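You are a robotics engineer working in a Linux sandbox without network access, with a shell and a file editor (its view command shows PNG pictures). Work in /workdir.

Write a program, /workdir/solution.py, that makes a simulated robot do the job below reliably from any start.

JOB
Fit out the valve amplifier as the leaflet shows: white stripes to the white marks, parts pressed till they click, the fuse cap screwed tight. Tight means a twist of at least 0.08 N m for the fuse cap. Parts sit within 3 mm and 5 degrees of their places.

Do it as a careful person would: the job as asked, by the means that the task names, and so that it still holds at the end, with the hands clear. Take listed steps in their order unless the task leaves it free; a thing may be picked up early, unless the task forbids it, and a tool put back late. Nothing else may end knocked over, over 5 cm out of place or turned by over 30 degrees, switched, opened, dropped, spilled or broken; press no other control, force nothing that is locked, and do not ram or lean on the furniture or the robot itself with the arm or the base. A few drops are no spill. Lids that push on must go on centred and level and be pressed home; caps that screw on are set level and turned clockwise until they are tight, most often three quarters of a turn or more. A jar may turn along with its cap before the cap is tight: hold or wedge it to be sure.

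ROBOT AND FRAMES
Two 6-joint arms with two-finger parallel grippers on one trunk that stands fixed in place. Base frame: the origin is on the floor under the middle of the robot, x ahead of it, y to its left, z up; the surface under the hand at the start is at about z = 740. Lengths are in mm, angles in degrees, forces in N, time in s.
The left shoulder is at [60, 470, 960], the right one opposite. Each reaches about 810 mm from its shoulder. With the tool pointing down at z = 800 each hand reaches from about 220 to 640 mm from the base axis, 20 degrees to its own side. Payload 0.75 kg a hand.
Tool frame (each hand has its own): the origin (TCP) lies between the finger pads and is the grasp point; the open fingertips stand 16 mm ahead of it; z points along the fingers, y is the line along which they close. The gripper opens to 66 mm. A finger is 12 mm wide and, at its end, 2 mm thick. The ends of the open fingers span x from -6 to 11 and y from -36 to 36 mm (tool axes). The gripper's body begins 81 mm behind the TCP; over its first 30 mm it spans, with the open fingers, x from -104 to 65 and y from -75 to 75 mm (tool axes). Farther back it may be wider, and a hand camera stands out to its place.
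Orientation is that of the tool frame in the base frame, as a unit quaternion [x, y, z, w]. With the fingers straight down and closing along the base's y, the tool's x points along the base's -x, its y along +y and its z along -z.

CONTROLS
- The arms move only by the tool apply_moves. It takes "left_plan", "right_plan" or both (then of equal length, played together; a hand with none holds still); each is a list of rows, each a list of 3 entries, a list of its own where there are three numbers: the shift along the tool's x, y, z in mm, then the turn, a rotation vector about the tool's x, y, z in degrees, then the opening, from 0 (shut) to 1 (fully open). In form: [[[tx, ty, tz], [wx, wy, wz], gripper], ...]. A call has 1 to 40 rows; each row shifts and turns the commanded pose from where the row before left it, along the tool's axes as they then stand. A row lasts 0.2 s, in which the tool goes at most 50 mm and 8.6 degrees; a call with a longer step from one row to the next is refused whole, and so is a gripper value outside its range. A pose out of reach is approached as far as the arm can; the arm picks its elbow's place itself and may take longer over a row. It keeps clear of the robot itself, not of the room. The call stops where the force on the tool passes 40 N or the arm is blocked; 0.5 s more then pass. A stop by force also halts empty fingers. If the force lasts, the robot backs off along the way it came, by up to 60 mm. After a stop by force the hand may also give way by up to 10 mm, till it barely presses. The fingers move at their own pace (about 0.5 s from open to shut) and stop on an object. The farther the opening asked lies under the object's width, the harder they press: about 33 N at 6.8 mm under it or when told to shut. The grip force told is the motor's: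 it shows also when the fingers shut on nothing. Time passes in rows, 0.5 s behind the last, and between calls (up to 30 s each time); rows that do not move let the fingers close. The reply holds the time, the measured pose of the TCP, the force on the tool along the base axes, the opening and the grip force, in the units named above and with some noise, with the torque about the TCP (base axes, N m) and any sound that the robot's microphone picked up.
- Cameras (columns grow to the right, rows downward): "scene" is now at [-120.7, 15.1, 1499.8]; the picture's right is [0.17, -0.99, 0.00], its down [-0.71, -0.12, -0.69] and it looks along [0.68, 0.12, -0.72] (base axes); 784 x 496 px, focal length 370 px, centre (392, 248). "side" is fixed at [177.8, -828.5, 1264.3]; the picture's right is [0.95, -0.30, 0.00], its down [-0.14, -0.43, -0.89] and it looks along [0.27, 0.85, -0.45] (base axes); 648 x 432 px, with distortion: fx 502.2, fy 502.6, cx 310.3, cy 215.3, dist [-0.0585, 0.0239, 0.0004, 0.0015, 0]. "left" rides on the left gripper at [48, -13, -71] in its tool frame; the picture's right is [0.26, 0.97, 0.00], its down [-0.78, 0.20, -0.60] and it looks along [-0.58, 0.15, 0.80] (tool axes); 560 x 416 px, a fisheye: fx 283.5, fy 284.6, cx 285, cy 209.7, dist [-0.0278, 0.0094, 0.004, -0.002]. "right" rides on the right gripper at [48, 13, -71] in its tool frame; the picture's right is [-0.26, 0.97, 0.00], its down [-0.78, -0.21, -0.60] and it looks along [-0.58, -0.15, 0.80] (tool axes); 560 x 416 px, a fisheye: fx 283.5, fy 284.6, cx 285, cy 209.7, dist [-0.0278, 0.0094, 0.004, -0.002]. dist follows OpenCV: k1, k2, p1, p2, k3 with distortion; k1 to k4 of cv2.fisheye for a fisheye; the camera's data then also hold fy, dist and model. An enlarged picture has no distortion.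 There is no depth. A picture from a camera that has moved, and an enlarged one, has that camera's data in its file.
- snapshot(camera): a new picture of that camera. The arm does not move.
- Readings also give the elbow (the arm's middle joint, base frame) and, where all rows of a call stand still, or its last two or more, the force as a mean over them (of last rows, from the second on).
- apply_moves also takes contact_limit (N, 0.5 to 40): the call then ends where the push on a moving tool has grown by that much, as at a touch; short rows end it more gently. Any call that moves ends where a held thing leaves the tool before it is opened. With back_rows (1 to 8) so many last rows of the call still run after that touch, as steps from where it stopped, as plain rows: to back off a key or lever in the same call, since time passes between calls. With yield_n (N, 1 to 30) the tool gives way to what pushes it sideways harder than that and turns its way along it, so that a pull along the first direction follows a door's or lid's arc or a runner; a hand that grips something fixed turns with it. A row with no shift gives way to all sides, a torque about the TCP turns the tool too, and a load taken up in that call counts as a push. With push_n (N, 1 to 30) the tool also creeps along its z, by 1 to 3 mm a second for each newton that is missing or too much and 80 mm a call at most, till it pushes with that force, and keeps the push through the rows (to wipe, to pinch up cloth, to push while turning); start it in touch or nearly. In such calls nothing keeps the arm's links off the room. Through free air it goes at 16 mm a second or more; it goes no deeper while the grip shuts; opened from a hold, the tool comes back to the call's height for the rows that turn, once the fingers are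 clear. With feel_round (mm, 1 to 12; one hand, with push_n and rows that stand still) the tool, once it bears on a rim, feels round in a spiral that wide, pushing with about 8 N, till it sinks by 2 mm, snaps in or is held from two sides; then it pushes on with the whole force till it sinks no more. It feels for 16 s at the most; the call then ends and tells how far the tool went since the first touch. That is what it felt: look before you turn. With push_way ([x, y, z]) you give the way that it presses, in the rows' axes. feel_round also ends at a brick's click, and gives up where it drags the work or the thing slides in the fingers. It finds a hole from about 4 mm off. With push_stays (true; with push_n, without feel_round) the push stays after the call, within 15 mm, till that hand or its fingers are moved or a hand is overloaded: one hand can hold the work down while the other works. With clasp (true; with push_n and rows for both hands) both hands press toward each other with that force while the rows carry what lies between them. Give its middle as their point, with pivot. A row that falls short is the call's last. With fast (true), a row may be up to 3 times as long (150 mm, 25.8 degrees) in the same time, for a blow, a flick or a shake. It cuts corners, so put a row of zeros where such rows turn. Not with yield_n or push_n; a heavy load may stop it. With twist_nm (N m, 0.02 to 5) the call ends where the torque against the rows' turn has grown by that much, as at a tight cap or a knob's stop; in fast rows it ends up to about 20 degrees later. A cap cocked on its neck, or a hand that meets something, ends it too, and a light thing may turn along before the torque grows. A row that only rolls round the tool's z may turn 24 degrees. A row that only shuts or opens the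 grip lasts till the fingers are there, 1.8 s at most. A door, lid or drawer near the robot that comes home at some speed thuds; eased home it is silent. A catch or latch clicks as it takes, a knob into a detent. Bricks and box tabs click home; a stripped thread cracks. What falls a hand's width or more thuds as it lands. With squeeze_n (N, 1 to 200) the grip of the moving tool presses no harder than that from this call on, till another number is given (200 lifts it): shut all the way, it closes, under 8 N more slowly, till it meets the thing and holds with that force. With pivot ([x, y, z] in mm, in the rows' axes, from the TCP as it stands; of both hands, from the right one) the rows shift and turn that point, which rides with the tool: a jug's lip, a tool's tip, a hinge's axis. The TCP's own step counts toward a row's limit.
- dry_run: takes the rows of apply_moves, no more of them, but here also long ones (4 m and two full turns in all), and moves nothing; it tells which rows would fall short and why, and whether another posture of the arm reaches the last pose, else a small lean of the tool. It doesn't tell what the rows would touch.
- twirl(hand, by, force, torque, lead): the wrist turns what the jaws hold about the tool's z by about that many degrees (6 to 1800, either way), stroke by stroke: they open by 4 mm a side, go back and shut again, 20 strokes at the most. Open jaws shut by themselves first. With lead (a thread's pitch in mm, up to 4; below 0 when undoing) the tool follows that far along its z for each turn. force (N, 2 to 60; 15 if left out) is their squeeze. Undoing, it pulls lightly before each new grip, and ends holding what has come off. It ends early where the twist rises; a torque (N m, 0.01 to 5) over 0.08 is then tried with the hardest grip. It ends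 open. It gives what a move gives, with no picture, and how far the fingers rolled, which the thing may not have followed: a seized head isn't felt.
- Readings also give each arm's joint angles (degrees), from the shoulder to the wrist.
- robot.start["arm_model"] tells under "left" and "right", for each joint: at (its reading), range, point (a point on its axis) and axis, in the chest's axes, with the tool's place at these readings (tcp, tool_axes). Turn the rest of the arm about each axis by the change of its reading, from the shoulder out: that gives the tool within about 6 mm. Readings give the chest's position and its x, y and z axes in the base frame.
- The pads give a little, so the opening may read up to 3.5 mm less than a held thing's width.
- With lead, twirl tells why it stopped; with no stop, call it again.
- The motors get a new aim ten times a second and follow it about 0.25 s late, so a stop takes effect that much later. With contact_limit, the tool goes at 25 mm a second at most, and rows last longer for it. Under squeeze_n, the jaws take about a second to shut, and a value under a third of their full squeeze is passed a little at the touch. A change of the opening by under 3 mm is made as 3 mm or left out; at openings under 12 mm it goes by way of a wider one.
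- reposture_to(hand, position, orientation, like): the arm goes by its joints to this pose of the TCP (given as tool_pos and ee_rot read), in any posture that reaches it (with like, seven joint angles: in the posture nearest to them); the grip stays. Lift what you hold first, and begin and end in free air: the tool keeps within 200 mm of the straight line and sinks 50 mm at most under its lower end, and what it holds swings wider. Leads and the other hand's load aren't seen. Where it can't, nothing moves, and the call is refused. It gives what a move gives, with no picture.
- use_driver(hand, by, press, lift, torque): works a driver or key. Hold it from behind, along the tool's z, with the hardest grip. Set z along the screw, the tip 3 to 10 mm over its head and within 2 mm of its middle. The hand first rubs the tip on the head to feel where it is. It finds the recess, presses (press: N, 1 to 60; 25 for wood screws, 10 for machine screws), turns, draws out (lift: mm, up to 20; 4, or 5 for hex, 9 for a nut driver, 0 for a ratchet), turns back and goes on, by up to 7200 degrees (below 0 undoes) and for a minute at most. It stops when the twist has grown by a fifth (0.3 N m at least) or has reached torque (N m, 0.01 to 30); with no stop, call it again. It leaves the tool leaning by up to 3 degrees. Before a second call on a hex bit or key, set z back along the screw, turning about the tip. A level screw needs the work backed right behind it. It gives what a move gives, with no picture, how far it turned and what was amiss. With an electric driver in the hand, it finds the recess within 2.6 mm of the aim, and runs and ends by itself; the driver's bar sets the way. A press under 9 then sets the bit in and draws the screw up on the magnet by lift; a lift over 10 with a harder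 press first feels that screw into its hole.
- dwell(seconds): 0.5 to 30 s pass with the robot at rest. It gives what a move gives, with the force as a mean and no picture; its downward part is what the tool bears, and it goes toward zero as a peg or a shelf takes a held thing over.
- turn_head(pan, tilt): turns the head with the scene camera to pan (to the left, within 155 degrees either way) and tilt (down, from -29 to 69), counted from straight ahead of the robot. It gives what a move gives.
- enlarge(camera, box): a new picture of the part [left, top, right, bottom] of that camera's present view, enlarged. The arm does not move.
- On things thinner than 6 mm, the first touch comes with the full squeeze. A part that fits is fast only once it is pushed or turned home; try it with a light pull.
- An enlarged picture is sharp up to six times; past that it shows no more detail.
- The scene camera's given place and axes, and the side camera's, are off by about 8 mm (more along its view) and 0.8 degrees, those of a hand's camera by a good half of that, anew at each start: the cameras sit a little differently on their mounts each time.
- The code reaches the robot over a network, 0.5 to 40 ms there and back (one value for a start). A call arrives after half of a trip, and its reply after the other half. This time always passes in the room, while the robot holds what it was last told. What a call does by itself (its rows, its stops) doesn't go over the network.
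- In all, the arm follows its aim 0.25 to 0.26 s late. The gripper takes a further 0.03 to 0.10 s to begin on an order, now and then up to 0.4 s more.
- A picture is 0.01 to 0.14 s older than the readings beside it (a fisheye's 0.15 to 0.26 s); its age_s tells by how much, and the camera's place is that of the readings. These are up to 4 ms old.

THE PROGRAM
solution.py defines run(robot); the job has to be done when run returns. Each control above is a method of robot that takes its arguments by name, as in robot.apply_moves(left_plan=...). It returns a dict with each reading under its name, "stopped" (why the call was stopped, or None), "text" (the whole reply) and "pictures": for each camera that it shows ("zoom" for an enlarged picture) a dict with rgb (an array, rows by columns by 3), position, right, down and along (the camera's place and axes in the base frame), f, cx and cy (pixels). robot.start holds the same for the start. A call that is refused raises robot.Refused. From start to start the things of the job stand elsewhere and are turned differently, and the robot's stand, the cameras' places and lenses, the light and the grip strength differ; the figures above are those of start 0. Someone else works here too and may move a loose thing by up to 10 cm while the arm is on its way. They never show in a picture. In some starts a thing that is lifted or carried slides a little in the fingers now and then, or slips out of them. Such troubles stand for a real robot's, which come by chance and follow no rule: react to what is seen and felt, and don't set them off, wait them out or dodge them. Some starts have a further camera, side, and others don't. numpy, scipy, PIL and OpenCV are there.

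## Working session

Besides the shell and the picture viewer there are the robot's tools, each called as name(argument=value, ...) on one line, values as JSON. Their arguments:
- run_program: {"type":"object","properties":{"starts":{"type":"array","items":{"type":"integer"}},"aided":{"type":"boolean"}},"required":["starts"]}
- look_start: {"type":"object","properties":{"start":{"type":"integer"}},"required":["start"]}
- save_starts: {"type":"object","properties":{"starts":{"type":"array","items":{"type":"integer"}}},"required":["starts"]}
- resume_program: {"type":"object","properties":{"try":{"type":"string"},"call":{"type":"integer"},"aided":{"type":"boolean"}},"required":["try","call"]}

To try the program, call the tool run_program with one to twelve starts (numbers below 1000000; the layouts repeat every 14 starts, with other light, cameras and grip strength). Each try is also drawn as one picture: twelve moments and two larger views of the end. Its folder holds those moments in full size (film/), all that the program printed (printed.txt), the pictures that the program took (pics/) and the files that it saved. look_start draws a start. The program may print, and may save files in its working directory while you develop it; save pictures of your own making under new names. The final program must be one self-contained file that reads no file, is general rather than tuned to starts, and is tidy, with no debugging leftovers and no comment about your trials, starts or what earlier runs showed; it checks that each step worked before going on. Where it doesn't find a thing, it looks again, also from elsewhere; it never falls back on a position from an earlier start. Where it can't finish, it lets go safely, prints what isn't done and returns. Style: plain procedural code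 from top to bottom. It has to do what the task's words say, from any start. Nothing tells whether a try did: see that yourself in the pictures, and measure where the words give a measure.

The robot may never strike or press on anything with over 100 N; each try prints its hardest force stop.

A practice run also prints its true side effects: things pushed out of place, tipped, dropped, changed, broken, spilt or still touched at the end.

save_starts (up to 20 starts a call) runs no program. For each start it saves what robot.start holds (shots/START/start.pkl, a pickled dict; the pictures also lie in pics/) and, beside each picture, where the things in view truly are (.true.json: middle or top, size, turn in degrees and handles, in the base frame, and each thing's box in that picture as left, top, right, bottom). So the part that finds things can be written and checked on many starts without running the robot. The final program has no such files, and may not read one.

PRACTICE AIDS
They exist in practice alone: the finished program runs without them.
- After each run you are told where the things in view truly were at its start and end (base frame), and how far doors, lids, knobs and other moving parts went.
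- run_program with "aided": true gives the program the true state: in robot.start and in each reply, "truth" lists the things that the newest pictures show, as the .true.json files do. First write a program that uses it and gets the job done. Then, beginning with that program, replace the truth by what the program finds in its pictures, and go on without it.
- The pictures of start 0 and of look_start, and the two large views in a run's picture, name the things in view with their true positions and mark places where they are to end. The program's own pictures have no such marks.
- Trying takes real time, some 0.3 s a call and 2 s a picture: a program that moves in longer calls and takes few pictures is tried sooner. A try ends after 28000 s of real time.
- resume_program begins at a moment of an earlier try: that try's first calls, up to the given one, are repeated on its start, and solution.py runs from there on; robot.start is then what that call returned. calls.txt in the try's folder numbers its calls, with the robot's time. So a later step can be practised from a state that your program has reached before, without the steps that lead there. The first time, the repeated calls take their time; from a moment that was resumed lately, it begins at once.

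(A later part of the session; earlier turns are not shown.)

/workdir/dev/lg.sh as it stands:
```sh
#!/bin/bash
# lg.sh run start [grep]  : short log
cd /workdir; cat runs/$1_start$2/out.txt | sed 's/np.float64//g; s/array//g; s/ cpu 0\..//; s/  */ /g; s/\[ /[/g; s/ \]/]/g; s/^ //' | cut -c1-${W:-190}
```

```bash
cd /workdir; grep -a -l "" runs/0[2-4]*/out.txt | wc -l; grep -a "PRINT" runs/0[2-4]*/out.txt | sed 's/runs.//; s/.out.txt:/ /' | grep -a -i "slip\|left the\|leaves\|shifted\|not where" | cut -c1-200 | head -60; grep -a -h "TEXT" runs/03[1-9]*/out.txt runs/04*/out.txt | sed 's/^[0-9.]* #[0-9]* //; s/[0-9]\+/N/g' | cut -c1-140 | sort | uniq -c | sort -rn | head -20
```

```text
114
020_start13  391.0 #214 PRINT Trouble: a move was stopped (stopped in row 11 (left hand): the held thing left the tool; the commanded pose is now the measured one).
020_start13  438.4 #234 PRINT Trouble: a move was stopped (stopped in row 9 (left hand): the held thing left the tool; the commanded pose is now the measured one).
020_start13  489.3 #257 PRINT Trouble: a move was stopped (stopped in row 3 (left hand): the held thing left the tool; the commanded pose is now the measured one).
020_start13  534.2 #277 PRINT Trouble: a move was stopped (stopped in row 1 (left hand): the held thing left the tool; the commanded pose is now the measured one).
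020_start13  581.7 #299 PRINT Trouble: a move was stopped (stopped in row 9 (left hand): the held thing left the tool; the commanded pose is now the measured one).
020_start13  625.1 #319 PRINT Trouble: a move was stopped (stopped in row 2 (left hand): the held thing left the tool; the commanded pose is now the measured one).
020_start2  347.3 #182 PRINT Trouble: a move was stopped (stopped in row 11 (left hand): the held thing left the tool; the commanded pose is now the measured one).
020_start2  393.1 #203 PRINT Trouble: a move was stopped (stopped in row 2 (left hand): the held thing left the tool; the commanded pose is now the measured one).
020_start2  439.4 #224 PRINT Trouble: a move was stopped (stopped in row 10 (left hand): the held thing left the tool; the commanded pose is now the measured one).
020_start2  481.8 #243 PRINT Trouble: a move was stopped (stopped in row 10 (left hand): the held thing left the tool; the commanded pose is now the measured one).
020_start2  527.7 #263 PRINT Trouble: a move was stopped (stopped in row 8 (left hand): the held thing left the tool; the commanded pose is now the measured one).
020_start2  572.6 #284 PRINT Trouble: a move was stopped (stopped in row 1 (left hand): the held thing left the tool; the commanded pose is now the measured one).
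020_start8  453.5 #236 PRINT Trouble: a move was stopped (stopped in row 8 (right hand): the held thing left the tool; the commanded pose is now the measured one).
020_start8  497.5 #256 PRINT Trouble: a move was stopped (stopped in row 6 (right hand): the held thing left the tool; the commanded pose is now the measured one).
020_start8  547.2 #278 PRINT Trouble: a move was stopped (stopped in row 3 (right hand): the held thing left the tool; the commanded pose is now the measured one).
020_start8  592.3 #299 PRINT Trouble: a move was stopped (stopped in row 8 (right hand): the held thing left the tool; the commanded pose is now the measured one).
020_start8  637.0 #319 PRINT Trouble: a move was stopped (stopped in row 8 (right hand): the held thing left the tool; the commanded pose is now the measured one).
020_start9  350.7 #184 PRINT Trouble: a move was stopped (stopped in row 11 (left hand): the held thing left the tool; the commanded pose is now the measured one).
020_start9  399.4 #206 PRINT Trouble: a move was stopped (stopped in row 9 (left hand): the held thing left the tool; the commanded pose is now the measured one).
020_start9  447.0 #229 PRINT Trouble: a move was stopped (stopped in row 4 (left hand): the held thing left the tool; the commanded pose is now the measured one).
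020_start9  490.8 #248 PRINT Trouble: a move was stopped (stopped in row 11 (left hand): the held thing left the tool; the commanded pose is now the measured one).
020_start9  542.4 #271 PRINT Trouble: a move was stopped (stopped in row 11 (left hand): the held thing left the tool; the commanded pose is now the measured one).
020_start9  588.3 #292 PRINT Trouble: a move was stopped (stopped in row 11 (left hand): the held thing left the tool; the commanded pose is now the measured one).
022_start13  415.8 #220 PRINT Trouble: a move was stopped (stopped in row 5 (right hand): the held thing left the tool; the commanded pose is now the measured one).
024_start28  176.7 #91 PRINT Trouble: the transformer cover slipped out of the hand.
024_start28 1000.6 #553 PRINT Trouble: the brown-based valve is not where it was.
024_start28 1021.1 #565 PRINT Trouble: the brown-based valve is not where it was.
030_start34  300.1 #155 PRINT Trouble: the fuse is not where it was.
031_start47  794.5 #450 PRINT Trouble: the screen is not where it was.
031_start49  223.8 #121 PRINT Trouble: a move was stopped (stopped in row 7 (right hand): the held thing left the tool; the commanded pose is now the measured one).
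031_start49  543.9 #307 PRINT Trouble: a move was stopped (stopped in row 7 (right hand): the held thing left the tool; the commanded pose is now the measured one).
031_start53 1419.2 #805 PRINT Trouble: the grey knob is not where it was.
031_start53 1432.2 #817 PRINT Trouble: the grey knob is not where it was.
031_start53 1490.3 #860 PRINT Trouble: the grey knob is not where it was.
031_start53 1502.5 #872 PRINT Trouble: the grey knob is not where it was.
031_start53 1515.5 #884 PRINT Trouble: the grey knob is not where it was.
031_start53 1528.5 #896 PRINT Trouble: the grey knob is not where it was.
035_start149  190.2 #84 PRINT Trouble: a move was stopped (stopped in row 5 (right hand): the held thing left the tool; the commanded pose is now the measured one).
035_start151 1359.2 #750 PRINT Trouble: a move was stopped (stopped in row 7 (left hand): the held thing left the tool; the commanded pose is now the measured one).
035_start153  543.0 #294 PRINT Trouble: a move was stopped (stopped in row 7 (left hand): the held thing left the tool; the commanded pose is now the measured one).
036_start156  329.7 #202 PRINT Trouble: a move was stopped (stopped in row 1 (right hand): the held thing left the tool; the commanded pose is now the measured one).
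038_start158  163.6 #96 PRINT Trouble: a move was stopped (stopped in row 1 (left hand): the held thing left the tool; the commanded pose is now the measured one).
039_start200  134.0 #73 PRINT Trouble: a move was stopped (stopped in row 1 (left hand): the held thing left the tool; the commanded pose is now the measured one).
039_start203  574.3 #251 PRINT Trouble: the transformer cover is not where it was.
039_start204  575.6 #334 PRINT Trouble: a move was stopped (stopped in row 7 (left hand): the held thing left the tool; the commanded pose is now the measured one).
041_start215  392.1 #218 PRINT Trouble: a move was stopped (stopped in row 7 (left hand): the held thing left the tool; the commanded pose is now the measured one).
    224  N.N #N   TEXT apply_moves None heard: snap
    218   TEXT apply_moves None heard: snap
     40  N.N #N   TEXT apply_moves stopped in row N (right hand): the torque grew by the amount asked; the commanded pose is now the measured one st
     32  N.N #N   TEXT apply_moves stopped in row N (left hand): the torque grew by the amount asked; the commanded pose is now the measured one sto
     13  N.N #N   TEXT apply_moves stopped in row N (left hand): the arm was blocked; the commanded pose is now the measured one stopped in row N (l
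     11  N.N #N   TEXT apply_moves stopped in row N (left hand): the force on the tool passed its limit at N N (the readings are from after the stop
      7  N.N #N   TEXT apply_moves None right hand out of reach, approached as far as the arm can: row N (row N: the arm would meet the robot's body
      5  N.N #N   TEXT apply_moves stopped in row N (right hand): the arm was blocked; the commanded pose is now the measured one stopped in row N (
      5  N.N #N   TEXT apply_moves stopped in row N (left hand): the held thing left the tool; the commanded pose is now the measured one stopped in
      4  N.N #N   TEXT apply_moves stopped in row N (right hand): the held thing left the tool; the commanded pose is now the measured one stopped i
      4  N.N #N   TEXT apply_moves None right hand out of reach, approached as far as the arm can: row N (row N: the arm is stretched; short by N.N 
      4  N.N #N   TEXT apply_moves None heard: thud
      4   TEXT apply_moves None right hand out of reach, approached as far as the arm can: row N (row N: the arm would meet the robot's body; short 
      3  N.N #N   TEXT apply_moves None right hand out of reach, approached as far as the arm can: row N (row N: the arm can't take that pose from t
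      3  N.N #N   TEXT apply_moves None left hand out of reach, approached as far as the arm can: row N (row N: the arm can't take that pose from th
      2   TEXT apply_moves stopped in row N (left hand): the force on the tool passed its limit at N N (the readings are from after the stop); the c
      1  N.N #N   TEXT apply_moves stopped in row N (right hand): the force on the tool passed its limit at N N (the readings are from after the sto
      1  N.N #N   TEXT apply_moves None left hand out of reach, approached as far as the arm can: row N (row N: the arm would meet the robot's body;
      1  N.N #N   TEXT apply_moves None heard: thud, thud
      1   TEXT apply_moves stopped in row N (right hand): the force on the tool passed its limit at N N (the readings are from after the stop); the 
```

```bash
cd /workdir; for p in "039 204" "035 151" "035 153" "035 149" "031 49"; do echo "== $p"; W=200 sh dev/lg.sh $p | grep -a -B5 -A12 "TROUBLE.*held thing" | grep -av "TEXT\|PRINT\|CHECKPOINT" | cut -c1-210 | head -18; done
```

```text
== 039 204
557.9 #326 make_room [] cpu 2.3
566.0 #328 look_closely v91 small valve lying 77/68l 41/24l moved [-2. -1. -1.] 0
572.6 #332 close_on ['left', (20.8)] (True, 19.5)
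575.6 #334 TROUBLE a move was stopped (stopped in row 7 (left hand): the held thing left the tool; the commanded pose is now the measured one) in ['pick_up', 'straight', 'follow', 'play', 'play', 'pla
581.5 #338 fit v92 scene check_chassis score 0.91 sup 529 moved [0.1 -0.1 0. 0. 0. -0.]
581.5 #338 check_chassis [] ((0.3), ([342.8, 22.4, 788. , -0. , -0. , -90.5]))
581.5 #344 survey 11s 10 of 10 black k/s75(458,-305) brown-b/l56(600,346) large v/l60(676,374) large v/l58(723,283) screen/l56(317,239) screen/l54(348,416) small v/l54(554,316) small v/l53(516,238) gr
581.5 #344 ======== JOB 5 small valve
581.5 #344 make_room [] cpu 1.9
603.9 #346 look_closely v99 small valve lying 75/71l 47/28l moved [-1. -2. -1.] 1
610.4 #350 close_on ['left', (20.8)] (True, 19.8)
612.1 #351 pick_up [] ('small valve', 'left', 'z13 t90 turn-90', 'cost 1.1', False, ([514.8, 236.8, 757.5]), 'q', ([25.5, 42.9, 75.5, 1.5, 61.8, -91.8])) cpu 3.5
612.1 #352 fit v100 left load_seen score 0.69 sup 44 moved [-2. -0.4 0.5 -1.9 1.4 0.]
612.1 #352 lies_as_it_did ['left'] (True, (0.69), 'z12 t91 turn-91')
== 035 151
1353.8 #746 close_on ['left', (31.9)] (True, 32.9)
1355.9 #747 pick_up [] ('large valve', 'left', 'z36 t-80 turn123', 'cost 5.8', False, ([746.4, 292.7, 764.3]), 'q', ([9.8, 65.1, 36.4, 27.3, 56.6, -153.7])) cpu 1.2
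1355.9 #748 fit v245 left load_seen score 0.77 sup 80 moved [-1.5 -0. -0. 0.7 0.3 0.]
1355.9 #748 lies_as_it_did ['left'] (True, (0.77), 'z36 t-80 turn123')
1359.2 #750 TROUBLE a move was stopped (stopped in row 7 (left hand): the held thing left the tool; the commanded pose is now the measured one) in ['show_side', 'show', 'travel', 'follow', 'play', 'pl
1365.4 #754 fit v246 scene check_chassis score 0.91 sup 353 moved [0. 0. 0. 0. 0. -0.]
1365.4 #754 check_chassis [] ((0.1), ([343.1, 45.7, 788. , -0. , -0. , -90.4]))
1365.4 #760 survey 5s 4 of 4 black k/s60(470,-261) large v/l48(768,228) grey kn/s82(332,-264) grey kn/s81(365,-144)
1365.4 #760 ======== JOB 11 large valve
1365.4 #760 make_room [] 
1378.8 #762 look_closely v253 large valve lying 69/57l 35/17l moved [3. -1. -1.] 2
1386.9 #768 close_on ['left', (42.0)] (True, 40.7)
1388.6 #769 pick_up [] ('large valve', 'left', 'z63 t-80 turn135', 'cost 26.5', False, ([771.7, 227.2, 753.2]), 'q', ([21. , 64.7, 44.3, 18.6, 28.3, -117.8]))
1388.6 #770 fit v254 left load_seen score 0.64 sup 71 moved [0.5 -3.3 -0.8 -2.8 -0.2 -0.]
1388.6 #770 lies_as_it_did ['left'] (True, (0.64), 'z63 t-82 turn135')
== 035 153
527.3 #285 make_room [] cpu 1.0
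533.0 #287 look_closely v84 small valve lying 54/45l 45/23l moved [2. -0. -1.] 1
539.9 #292 close_on ['left', (20.4)] (True, 19.6)
543.0 #294 TROUBLE a move was stopped (stopped in row 7 (left hand): the held thing left the tool; the commanded pose is now the measured one) in ['pick_up', 'straight', 'follow', 'play', 'play']
549.3 #298 fit v85 scene check_chassis score 0.92 sup 488 moved [0. 0. 0. 0. -0. -0.]
549.3 #298 check_chassis [] ((0.1), ([391.9, 31.5, 788. , -0. , -0. , -178.5]))
549.3 #304 survey 14s 10 of 10 black k/s85(458,-328) brown-b/l49(575,423) large v/l67(538,530) large v/l59(545,344) screen/l81(436,379) screen/l79(374,395) small v/l64(712,169) small v/l56(730,317) gr
549.3 #304 ======== JOB 5 small valve
549.3 #304 make_room [] 
574.9 #306 look_closely v92 small valve lying 73/71l 47/20l moved [0. -0. -2.] 1
581.0 #310 close_on ['left', (20.4)] (True, 19.6)
582.8 #311 pick_up [] ('small valve', 'left', 'z21 t-50 turn90', 'cost 11.4', False, ([713.4, 168.6, 749.1]), 'q', ([31.1, 63. , 48.4, -34.2, 35.7, -128.5])) cpu 1.9
582.8 #312 fit v93 left load_seen score 0.74 sup 47 moved [-0.4 0.3 0.5 -0.1 0.1 0.1]
582.8 #312 lies_as_it_did ['left'] (True, (0.74), 'z21 t-50 turn90')
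== 035 149
180.3 #78 look_closely v31 transformer cover standing 93/93s moved [-0. 1. 0.] 0
185.5 #81 close_on ['right', (58.0)] (True, 57.3)
187.4 #82 pick_up [] ('transformer cover', 'right', 'z40 t-18 turn-0', 'cost 1.5', True, ([537.1, -332.3, 747.4]), 'q', ([10.8, 31.2, 93.7, 18.6, 44.3, -57.6]))
190.2 #84 TROUBLE a move was stopped (stopped in row 5 (right hand): the held thing left the tool; the commanded pose is now the measured one) in ['line_up', 'travel', 'follow', 'play', 'play']
195.5 #88 fit v32 scene check_chassis score 0.89 sup 573 moved [-0.1 0. -0. 0. -0. 0.]
195.5 #88 check_chassis [] ((0.1), ([398.3, 27.2, 788. , 0. , 0. , 178.6]))
195.5 #94 survey 18s 15 of 15 transfo/s85(554,-314) capacit/l80(637,-156) capacit/l61(719,-374) fuse ca/s86(582,-211) black k/s83(475,-243) brown-b/l48(591,354) large v/l67(694,417) large v/l66(534,28
195.5 #94 ======== JOB 0 transformer cover
195.5 #94 make_room [] 
220.9 #96 look_closely v39 transformer cover standing 90/90s moved [-1. 1. 2.] 0
229.1 #102 close_on ['right', (58.0)] (True, 57.3)
231.0 #103 pick_up [] ('transformer cover', 'right', 'z40 t-18 turn-0', 'cost 1.5', True, ([552.4, -313.3, 747.1]), 'q', ([12.9, 34.5, 88.2, 17.5, 46.4, -56.4]))
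234.0 #104 line_up ['right'] ('z40 t-18 turn-0', 'q', ([41. , 56.5, 30.3, 13.6, 81.3, -48.1]))
== 031 49
192.0 #111 make_room [] 
211.3 #113 look_closely v40 transformer cover standing 93/68 93/68 93/68 moved [-1. 0. -3.] 0
220.2 #119 close_on ['right', (58.0)] (True, 58.4)
223.8 #121 TROUBLE a move was stopped (stopped in row 7 (right hand): the held thing left the tool; the commanded pose is now the measured one) in ['pick_up', 'straight', 'follow', 'play', 'play']
229.7 #125 fit v41 scene check_chassis score 0.90 sup 588 moved [0. -0. -0. -0. 0. -0.]
229.7 #125 check_chassis [] ((0.0), ([394.5, 32.6, 788. , -0. , -0. , -177.9]))
229.7 #131 survey 14s 15 of 15 transfo/s86(663,-196) capacit/l91(625,-394) capacit/l69(682,-339) fuse ca/s85(548,-357) black k/s78(466,-306) brown-b/l58(749,472) large v/l54(544,301) large v/l46(618,5
229.7 #131 ======== JOB 0 transformer cover
229.7 #131 make_room [] 
251.4 #133 look_closely v48 transformer cover standing 47/27 47/27 47/27 moved [-3. 3. -4.] 0
258.8 #137 close_on ['right', (58.0)] (True, 58.8)
260.8 #138 pick_up [] ('transformer cover', 'right', 'z40 t-24 turn175', 'cost 7.5', True, ([660.8, -194.2, 742.4]), 'q', ([19. , 65.5, 30.1, 20.8, 67.2, -77.9])) cpu 2.0
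264.0 #139 line_up ['right'] ('z38 t-24 turn180', 'q', ([40.5, 55.3, 34.3, 19.1, 76.3, -54.]))
--
538.4 #303 close_on ['right', (30.0)] (True, 28.8)
540.1 #304 pick_up [] ('capacitor', 'right', 'z18 t110 turn-102', 'cost 3.0', False, ([680.7, -340. , 759.6]), 'q', ([7.7, 61.3, 42. , 19.4, 63.5, 89.3])) cpu 2.2
540.1 #305 fit v91 right load_seen score 0.86 sup 76 moved [1.6 -0.4 0.5 -0.6 -0.7 0.]
540.1 #305 plan_handover ['right'] ('z47 t-0 turn15', 'cost 0.8', ([421.6, -81.5, 1089.]))
```

```bash
cd /workdir; cp -r src /tmp/src_045; awk 'length>120{print FILENAME":"FNR": "length": "$0}' src/*.py; grep -n "top_radius\|drum(.*,.*,.*,.*,.*)" src/*.py | head; grep -n "state.reading\|\.rows" src/*.py dev/wrap.py dev/off.py | head -20
```

```text
src/20_fit.py:16: 125:     return Record(raw=picture["rgb"], rgb=rgb, slopes=slopes, camera=camera, f=picture["f"], size=np.array(rgb.shape[1::-1]),
src/20_fit.py:121: 123:             layers[index] = cv2.convertScaleAbs(cv2.blur(value / (value + np.float32(view.faint ** 2)), (2, 2)), alpha=255)
src/32_parts.py:114: 124: STANCES = {COVER: (["standing"], []), FUSE: ([], ["lying", "standing"]), **dict.fromkeys(LONG, (["lying", "standing"], [])),
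src/32_parts.py:127: 128:     return np.vstack([round_edge((x, y, height), radius, outside, 0, 2, step) for radius, outside in ((outer, -1), (inner, 1))])
src/50_find.py:286: 129:         world.backdrop = [hull(np.vstack([paper + offset for offset in ([-6, 0, 0], [150, 0, 0], [150, 0, 300], [54, 0, 300])]))]
src/60_plan.py:124: 124:     holds, cost = leaning(holds, ((rows[:, 1] + 24) / 18) ** 2, (0, -6, 6, -12, 12, -17, 17) if part.kind is COVER else [0])
src/60_plan.py:131: 126:     tilts = [s * tilt for tilt in (range(140, 181, 10) if part.stance == "inverted" else range(40, 141, 10)) for s in (-1, 1)]
src/60_plan.py:180: 123:     rests = (places[:, None] @ np.array([resting(kind, stance, 0, 0, yaw) for yaw in range(0, 360, 30)])).reshape(-1, 4, 4)
src/60_plan.py:198: 126:         tips = [shift(load.kind.radius, 0, -load.kind.pins / 2) @ ry(-slant) @ shift(-load.kind.radius, 0, load.kind.pins / 2)
src/60_plan.py:247: 122:                and way_is_free(hand, [apart[hand][i], HOME[hand]], OPENING, None, solids[OTHER[hand]]) for hand in HANDS):
src/60_plan.py:266: 121:             pose, cost = meeting(giver, load.pose @ variants[i], way_in, posture(taker, world.chassis @ job.pose @ hold))
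src/65_start.py:69: 121:     """Find the joints' offsets and the cameras' places and colour casts from pictures of the fingers and the chassis."""
src/65_start.py:124: 122:     world.loose = known + [part for part in found if is_clear(part) or part.kind is not FUSE or part.stance == "standing"]
src/70_slide.py:7: 122:            + [(TRANSFORMER, 26, 50, (90, 270)), (FUSE_HOLDER, 14, 18, range(0, 360, 15))])   # place, height, width, turns
src/70_slide.py:29: 121:                 + strain(posture(hand, goal @ holds)) + (rows[:, 1] / 45) ** 2 + 2 * (1 - (poses[:, :3, 1] @ pull) ** 2))
src/75_pick.py:74: 123:             found += [matched(view, kind, stance, pose @ rz(turn), 0, 1, 1) for pose in [found[-1].pose] for turn in turns]
src/75_pick.py:196: 134:         if in_place and np.abs(posture(hand, goal) - joints(hand)).max() < 45 and norm(turn_of(step)) < 25 and norm(step[:3, 3]) < 95:
src/75_pick.py:232: 123:     poses = np.array([along(place, eye - place, Z) @ rz(spin) for place in np.array(places) for spin in range(0, 360, 15)])
src/75_pick.py:244: 122:             found = fit([view], arm.load.kind.outline, T, freedom(frame(carry(T, Z * 20)), (3, 3, 3), (1.5, 1.5, 1.5)), 4)
src/75_pick.py:255: 121:     """Show the scene camera sides of the held valve till so many views show its stripe; if none does, go by its pins."""
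src/80_fit.py:96: 123:     path = line(hand, seat @ shift(z=height_over(hand, seat)) @ inv(load.pose), seat @ shift(z=height) @ inv(load.pose), 2)
src/90_run.py:13: 122: JOBS = [Record(kind=kind, pose=shift(*place, z), rims=rims, stop=6 * (kind is CAP), clicks=kind not in (COVER, FUSE, CAP))
src/90_run.py:39: 121:     """Bring the chassis to where the hands can work on it, if it is farther off than that; square it if it will turn."""
src/10_geo.py:141:def drum(radius, z0, z1, centre=(0, 0), top_radius=None):
src/10_geo.py:142:    return hull(np.vstack([ring_points(radius, z0, 16, centre), ring_points(top_radius or radius, z1, 16, centre)]))
src/30_models.py:23:                  + [drum(r, 0, h, (x, y)) for x, y, r, h, _ in SOCKETS]
src/30_models.py:24:                  + [drum(3.2, 0, 16, c) for c in SHAFTS] + [drum(19, 0, 12, c) for c in CLAMPS])
src/45_look.py:48:FOREARM_SOLID, UPPER_ARM_SOLID = drum(38, -30, FOREARM + 30), drum(45, 0, UPPER_ARM)
src/50_find.py:263:        solids = placed(T, TRAY_SOLIDS + [drum(r, 0, h, (x, y)) for x, y, r, _, h in stands])
src/75_pick.py:412:                return set_down(hand, keep_off=[drum(170, TABLE, DECK, freed.part.pose[:2, 3])])
src/40_move.py:16:    state.reading = reply
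dev/wrap.py:10:    DEV.out.write('%6.1f #%d '%(state.reading['time'] if hasattr(state,'reading') else 0,DEV.calls)+' '.join(('%.2f'%x if isinstance(x,float) else str(x)) for x in a)+'\n'); DEV.out.flush()
dev/wrap.py:92:def force(h): return np.array(state.reading[h+'_wrist_force'])
dev/off.py:35:state.reading={'time':0}
```

```bash
cd /workdir; cat dev/wrap.py | cut -c1-220 | head -110
```

```text
# ======================= development wrappers =======================
import pickle, time, os, sys, io, contextlib, traceback, builtins
np.set_printoptions(precision=1, suppress=True, linewidth=220)
cv2.setNumThreads(1)
KINDS={k.name:k for k in SEARCH_ORDER}
def d6(T): return np.r_[T[:3,3],turn_of(T)]
DEV=Record(calls=0,views=0,out=None,ims=[],truth=None)
def log(*a):
    DEV.out.write('%6.1f #%d '%(state.reading['time'] if hasattr(state,'reading') else 0,DEV.calls)+' '.join(('%.2f'%x if isinstance(x,float) else str(x)) for x in a)+'\n'); DEV.out.flush()
def print(*a):
    e=sys.exc_info()[1]
    if e is not None and not isinstance(e,Trouble): log('EXCEPTION',traceback.format_exc()); builtins.print('EXCEPTION')
    log('PRINT',*a); builtins.print(*a)
class Proxy:
    def __init__(s,r): s.r=r; s.start=r.start; s.Refused=r.Refused
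    def __getattr__(s,n):
        f=getattr(s.r,n)
        def g(**k):
            DEV.calls+=1
            r=f(**k)
            odd=[l for l in r['text'].splitlines() if not any(l.startswith(p) for p in ('stops so far','time','left joints','right joints','left_','right_','chest','head pan','truth'))] if n not in('enlarge','snapshot') 
            if odd or r.get('stopped'): log('  TEXT',n,r.get('stopped'),' | '.join(odd)[:400])
            if 'truth' in r: DEV.truth=r['truth']
            return r
        return g
class Pk(pickle.Pickler):
    def persistent_id(s,o):
        if isinstance(o,Record) and hasattr(o,'profile'): return o.name
    def reducer_override(s,o):
        if isinstance(o,Record): return (dict,(),None,None,iter([kv for kv in vars(o).items() if kv[0]!='view']+[('__rec__',1)]))
        return NotImplemented
class Up(pickle.Unpickler):
    def persistent_load(s,n): return KINDS[n]
def revive(o,memo):
    if id(o) in memo: return memo[id(o)]
    if isinstance(o,dict):
        if '__rec__' in o:
            r=memo[id(o)]=Record(); vars(r).update({k:revive(v,memo) for k,v in o.items() if k!='__rec__'}); return r
        return {k:revive(v,memo) for k,v in o.items()}
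    if isinstance(o,(list,tuple)): return type(o)(revive(v,memo) for v in o)
    return o
def dump(o,name):
    with open(name,'wb') as f: Pk(f).dump(o)
def undump(name): return revive(Up(open(name,'rb')).load(),{})
def snapshot_state():
    return dict(state={k:v for k,v in vars(state).items() if k not in('robot','reading','lenses')},lenses={c:{k:(v if k!='rgb' else v.shape) for k,v in l.items()} for c,l in state.lenses.items()},
                world={k:v for k,v in vars(world).items() if k!='heights'},arms=arms,calls=DEV.calls,views=DEV.views)
def checkpoint(tag):
    dump(snapshot_state(),'ck%04d.pkl'%DEV.calls); log('CHECKPOINT',tag)
def restore(name):
    D=undump(name); vars(state).update(D['state']); vars(world).update(D['world']); arms.update(D['arms'])
    state.lenses={c:{**l,'rgb':np.zeros(l['rgb'],np.uint8)} for c,l in D['lenses'].items()}
    DEV.calls,DEV.views=D['calls'],D['views']
    world.fitted=[next(j for j in JOBS if j.kind is f.kind and np.allclose(j.pose,f.pose)) for f in world.fitted]
    if not hasattr(state,'gains'): state.gains=pickle.load(open(os.path.dirname(name)+'/gains.pkl','rb'))
    for p in world.loose: p.edges=0
    world.measured=getattr(world,'measured',[])
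    if hasattr(world,'backdrop'): map_room()
def overlay(view,items):
    im=np.ascontiguousarray(np.clip(view.raw,0,255).astype(np.uint8)).copy()
    for outline,T,col in items:
        for p in trace(view,outline,T,np.zeros((1,6))).pixels: cv2.circle(im,(int(p[0]*16),int(p[1]*16)),13,col,-1,cv2.LINE_AA,4)
    return im
def keep_image(name,im): cv2.imwrite(name,im[...,::-1],[cv2.IMWRITE_JPEG_QUALITY,92])
_look,_fit=look,fit
def look(camera,points):
    v=_look(camera,points); DEV.views+=1; v.id=DEV.views; v.items=[]; v.cam=camera
    os.makedirs('v',exist_ok=True)
    dump(dict(png=cv2.imencode('.png',np.clip(np.asarray(v.raw)+.5,0,255).astype(np.uint8))[1],camera=v.camera,f=v.f,centre=v.centre,covers=v.covers,cam=camera,tools={h:tool(h) for h in HANDS},loads={h:arms[h].load for h
              chassis=getattr(world,'chassis',None),fitted=world.fitted,loose=world.loose,by=sys._getframe(1).f_code.co_name,call=DEV.calls),'v/%03d.pkl'%v.id)
    return v
def fit(views,outline,T,twists,*a,**k):
    r=_fit(views,outline,T,twists,*a,**k); v=views[0]
    if hasattr(v,'id'):
        who=sys._getframe(1).f_code.co_name
        if who!='matched': log('  fit v%d %s %s score %.2f sup %d'%(v.id,v.cam,who,r.score,r.support),'moved',d6(inv(T)@r.pose))
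        for v in views:
            im=overlay(v,[(outline,r.pose,(255,255,0))]); cv2.putText(im,'%d %s %.2f'%(v.id,who,r.score),(4,16),0,.55,(255,255,0),1,cv2.LINE_AA); keep_image('v/%03d.jpg'%v.id,im)
            dump(dict(T=T,pose=r.pose,covers=v.covers,camera=v.camera),'v/%03d_%s.pkl'%(v.id,who))
    return r
_find_parts=find_parts
def find_parts(plan,wanted,*a):
    t=time.process_time(); parts=_find_parts(plan,wanted,*a); plan.free=None
    keep_image('survey%04d.jpg'%DEV.calls,np.rot90(overlay(plan,[(p.kind.outline,p.pose,(255,255,0)) for p in parts]+[(lambda e,st=st:tray_edges(st),T,(255,0,0)) for T,st in zip(world.trays,(STANDS,FUSE_STAND))])))
    log('survey %.0fs'%(time.process_time()-t),len(parts),'of',len(wanted),' '.join('%s/%s%d(%d,%d)'%(p.kind.name[:7],p.stance[0],p.score*100,*p.pose[:2,3]) for p in parts)); return parts
def traced(name,show=lambda r,*a,**k:''):
    f=globals()[name]
    def g(*a,**k):
        t=time.process_time(); r=f(*a,**k); log(name,[x if isinstance(x,(str,int)) else round(x,1) for x in a if isinstance(x,(str,int,float))],show(r,*a,**k),'cpu %.1f'%(time.process_time()-t)); return r
    globals()[name]=g
def force(h): return np.array(state.reading[h+'_wrist_force'])
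def _init(s,*a): Exception.__init__(s,*a); log('TROUBLE',*a,'in',[f.name for f in traceback.extract_stack()[-7:-1] if f.name!='g'])
Trouble.__init__=_init
def session(body):
    def run(robot):
        DEV.out=open('out.txt','w')
        try: body(Proxy(robot))
        except Exception: log('CRASH',traceback.format_exc()); builtins.print('CRASH',traceback.format_exc()[-300:])
        log('END cpu',time.process_time())
    return run
def resume(robot,name):
    state.robot=robot; restore(name); note(robot.start)
def true_offset(kind,seat_local,tag=''):
    if 'truth' not in state.robot.start: return
    tr=state.robot.snapshot(camera='scene').get('truth')
    if not tr: return
    tr=tr if isinstance(tr,list) else tr['things']
    ch=[t for t in tr if 'chassis' in t['name']][0]; C=shift(*ch['centre'][:2],DECK)@rz(ch['yaw'])
    own=[t for t in tr if t['name'].endswith(kind.name)]
```

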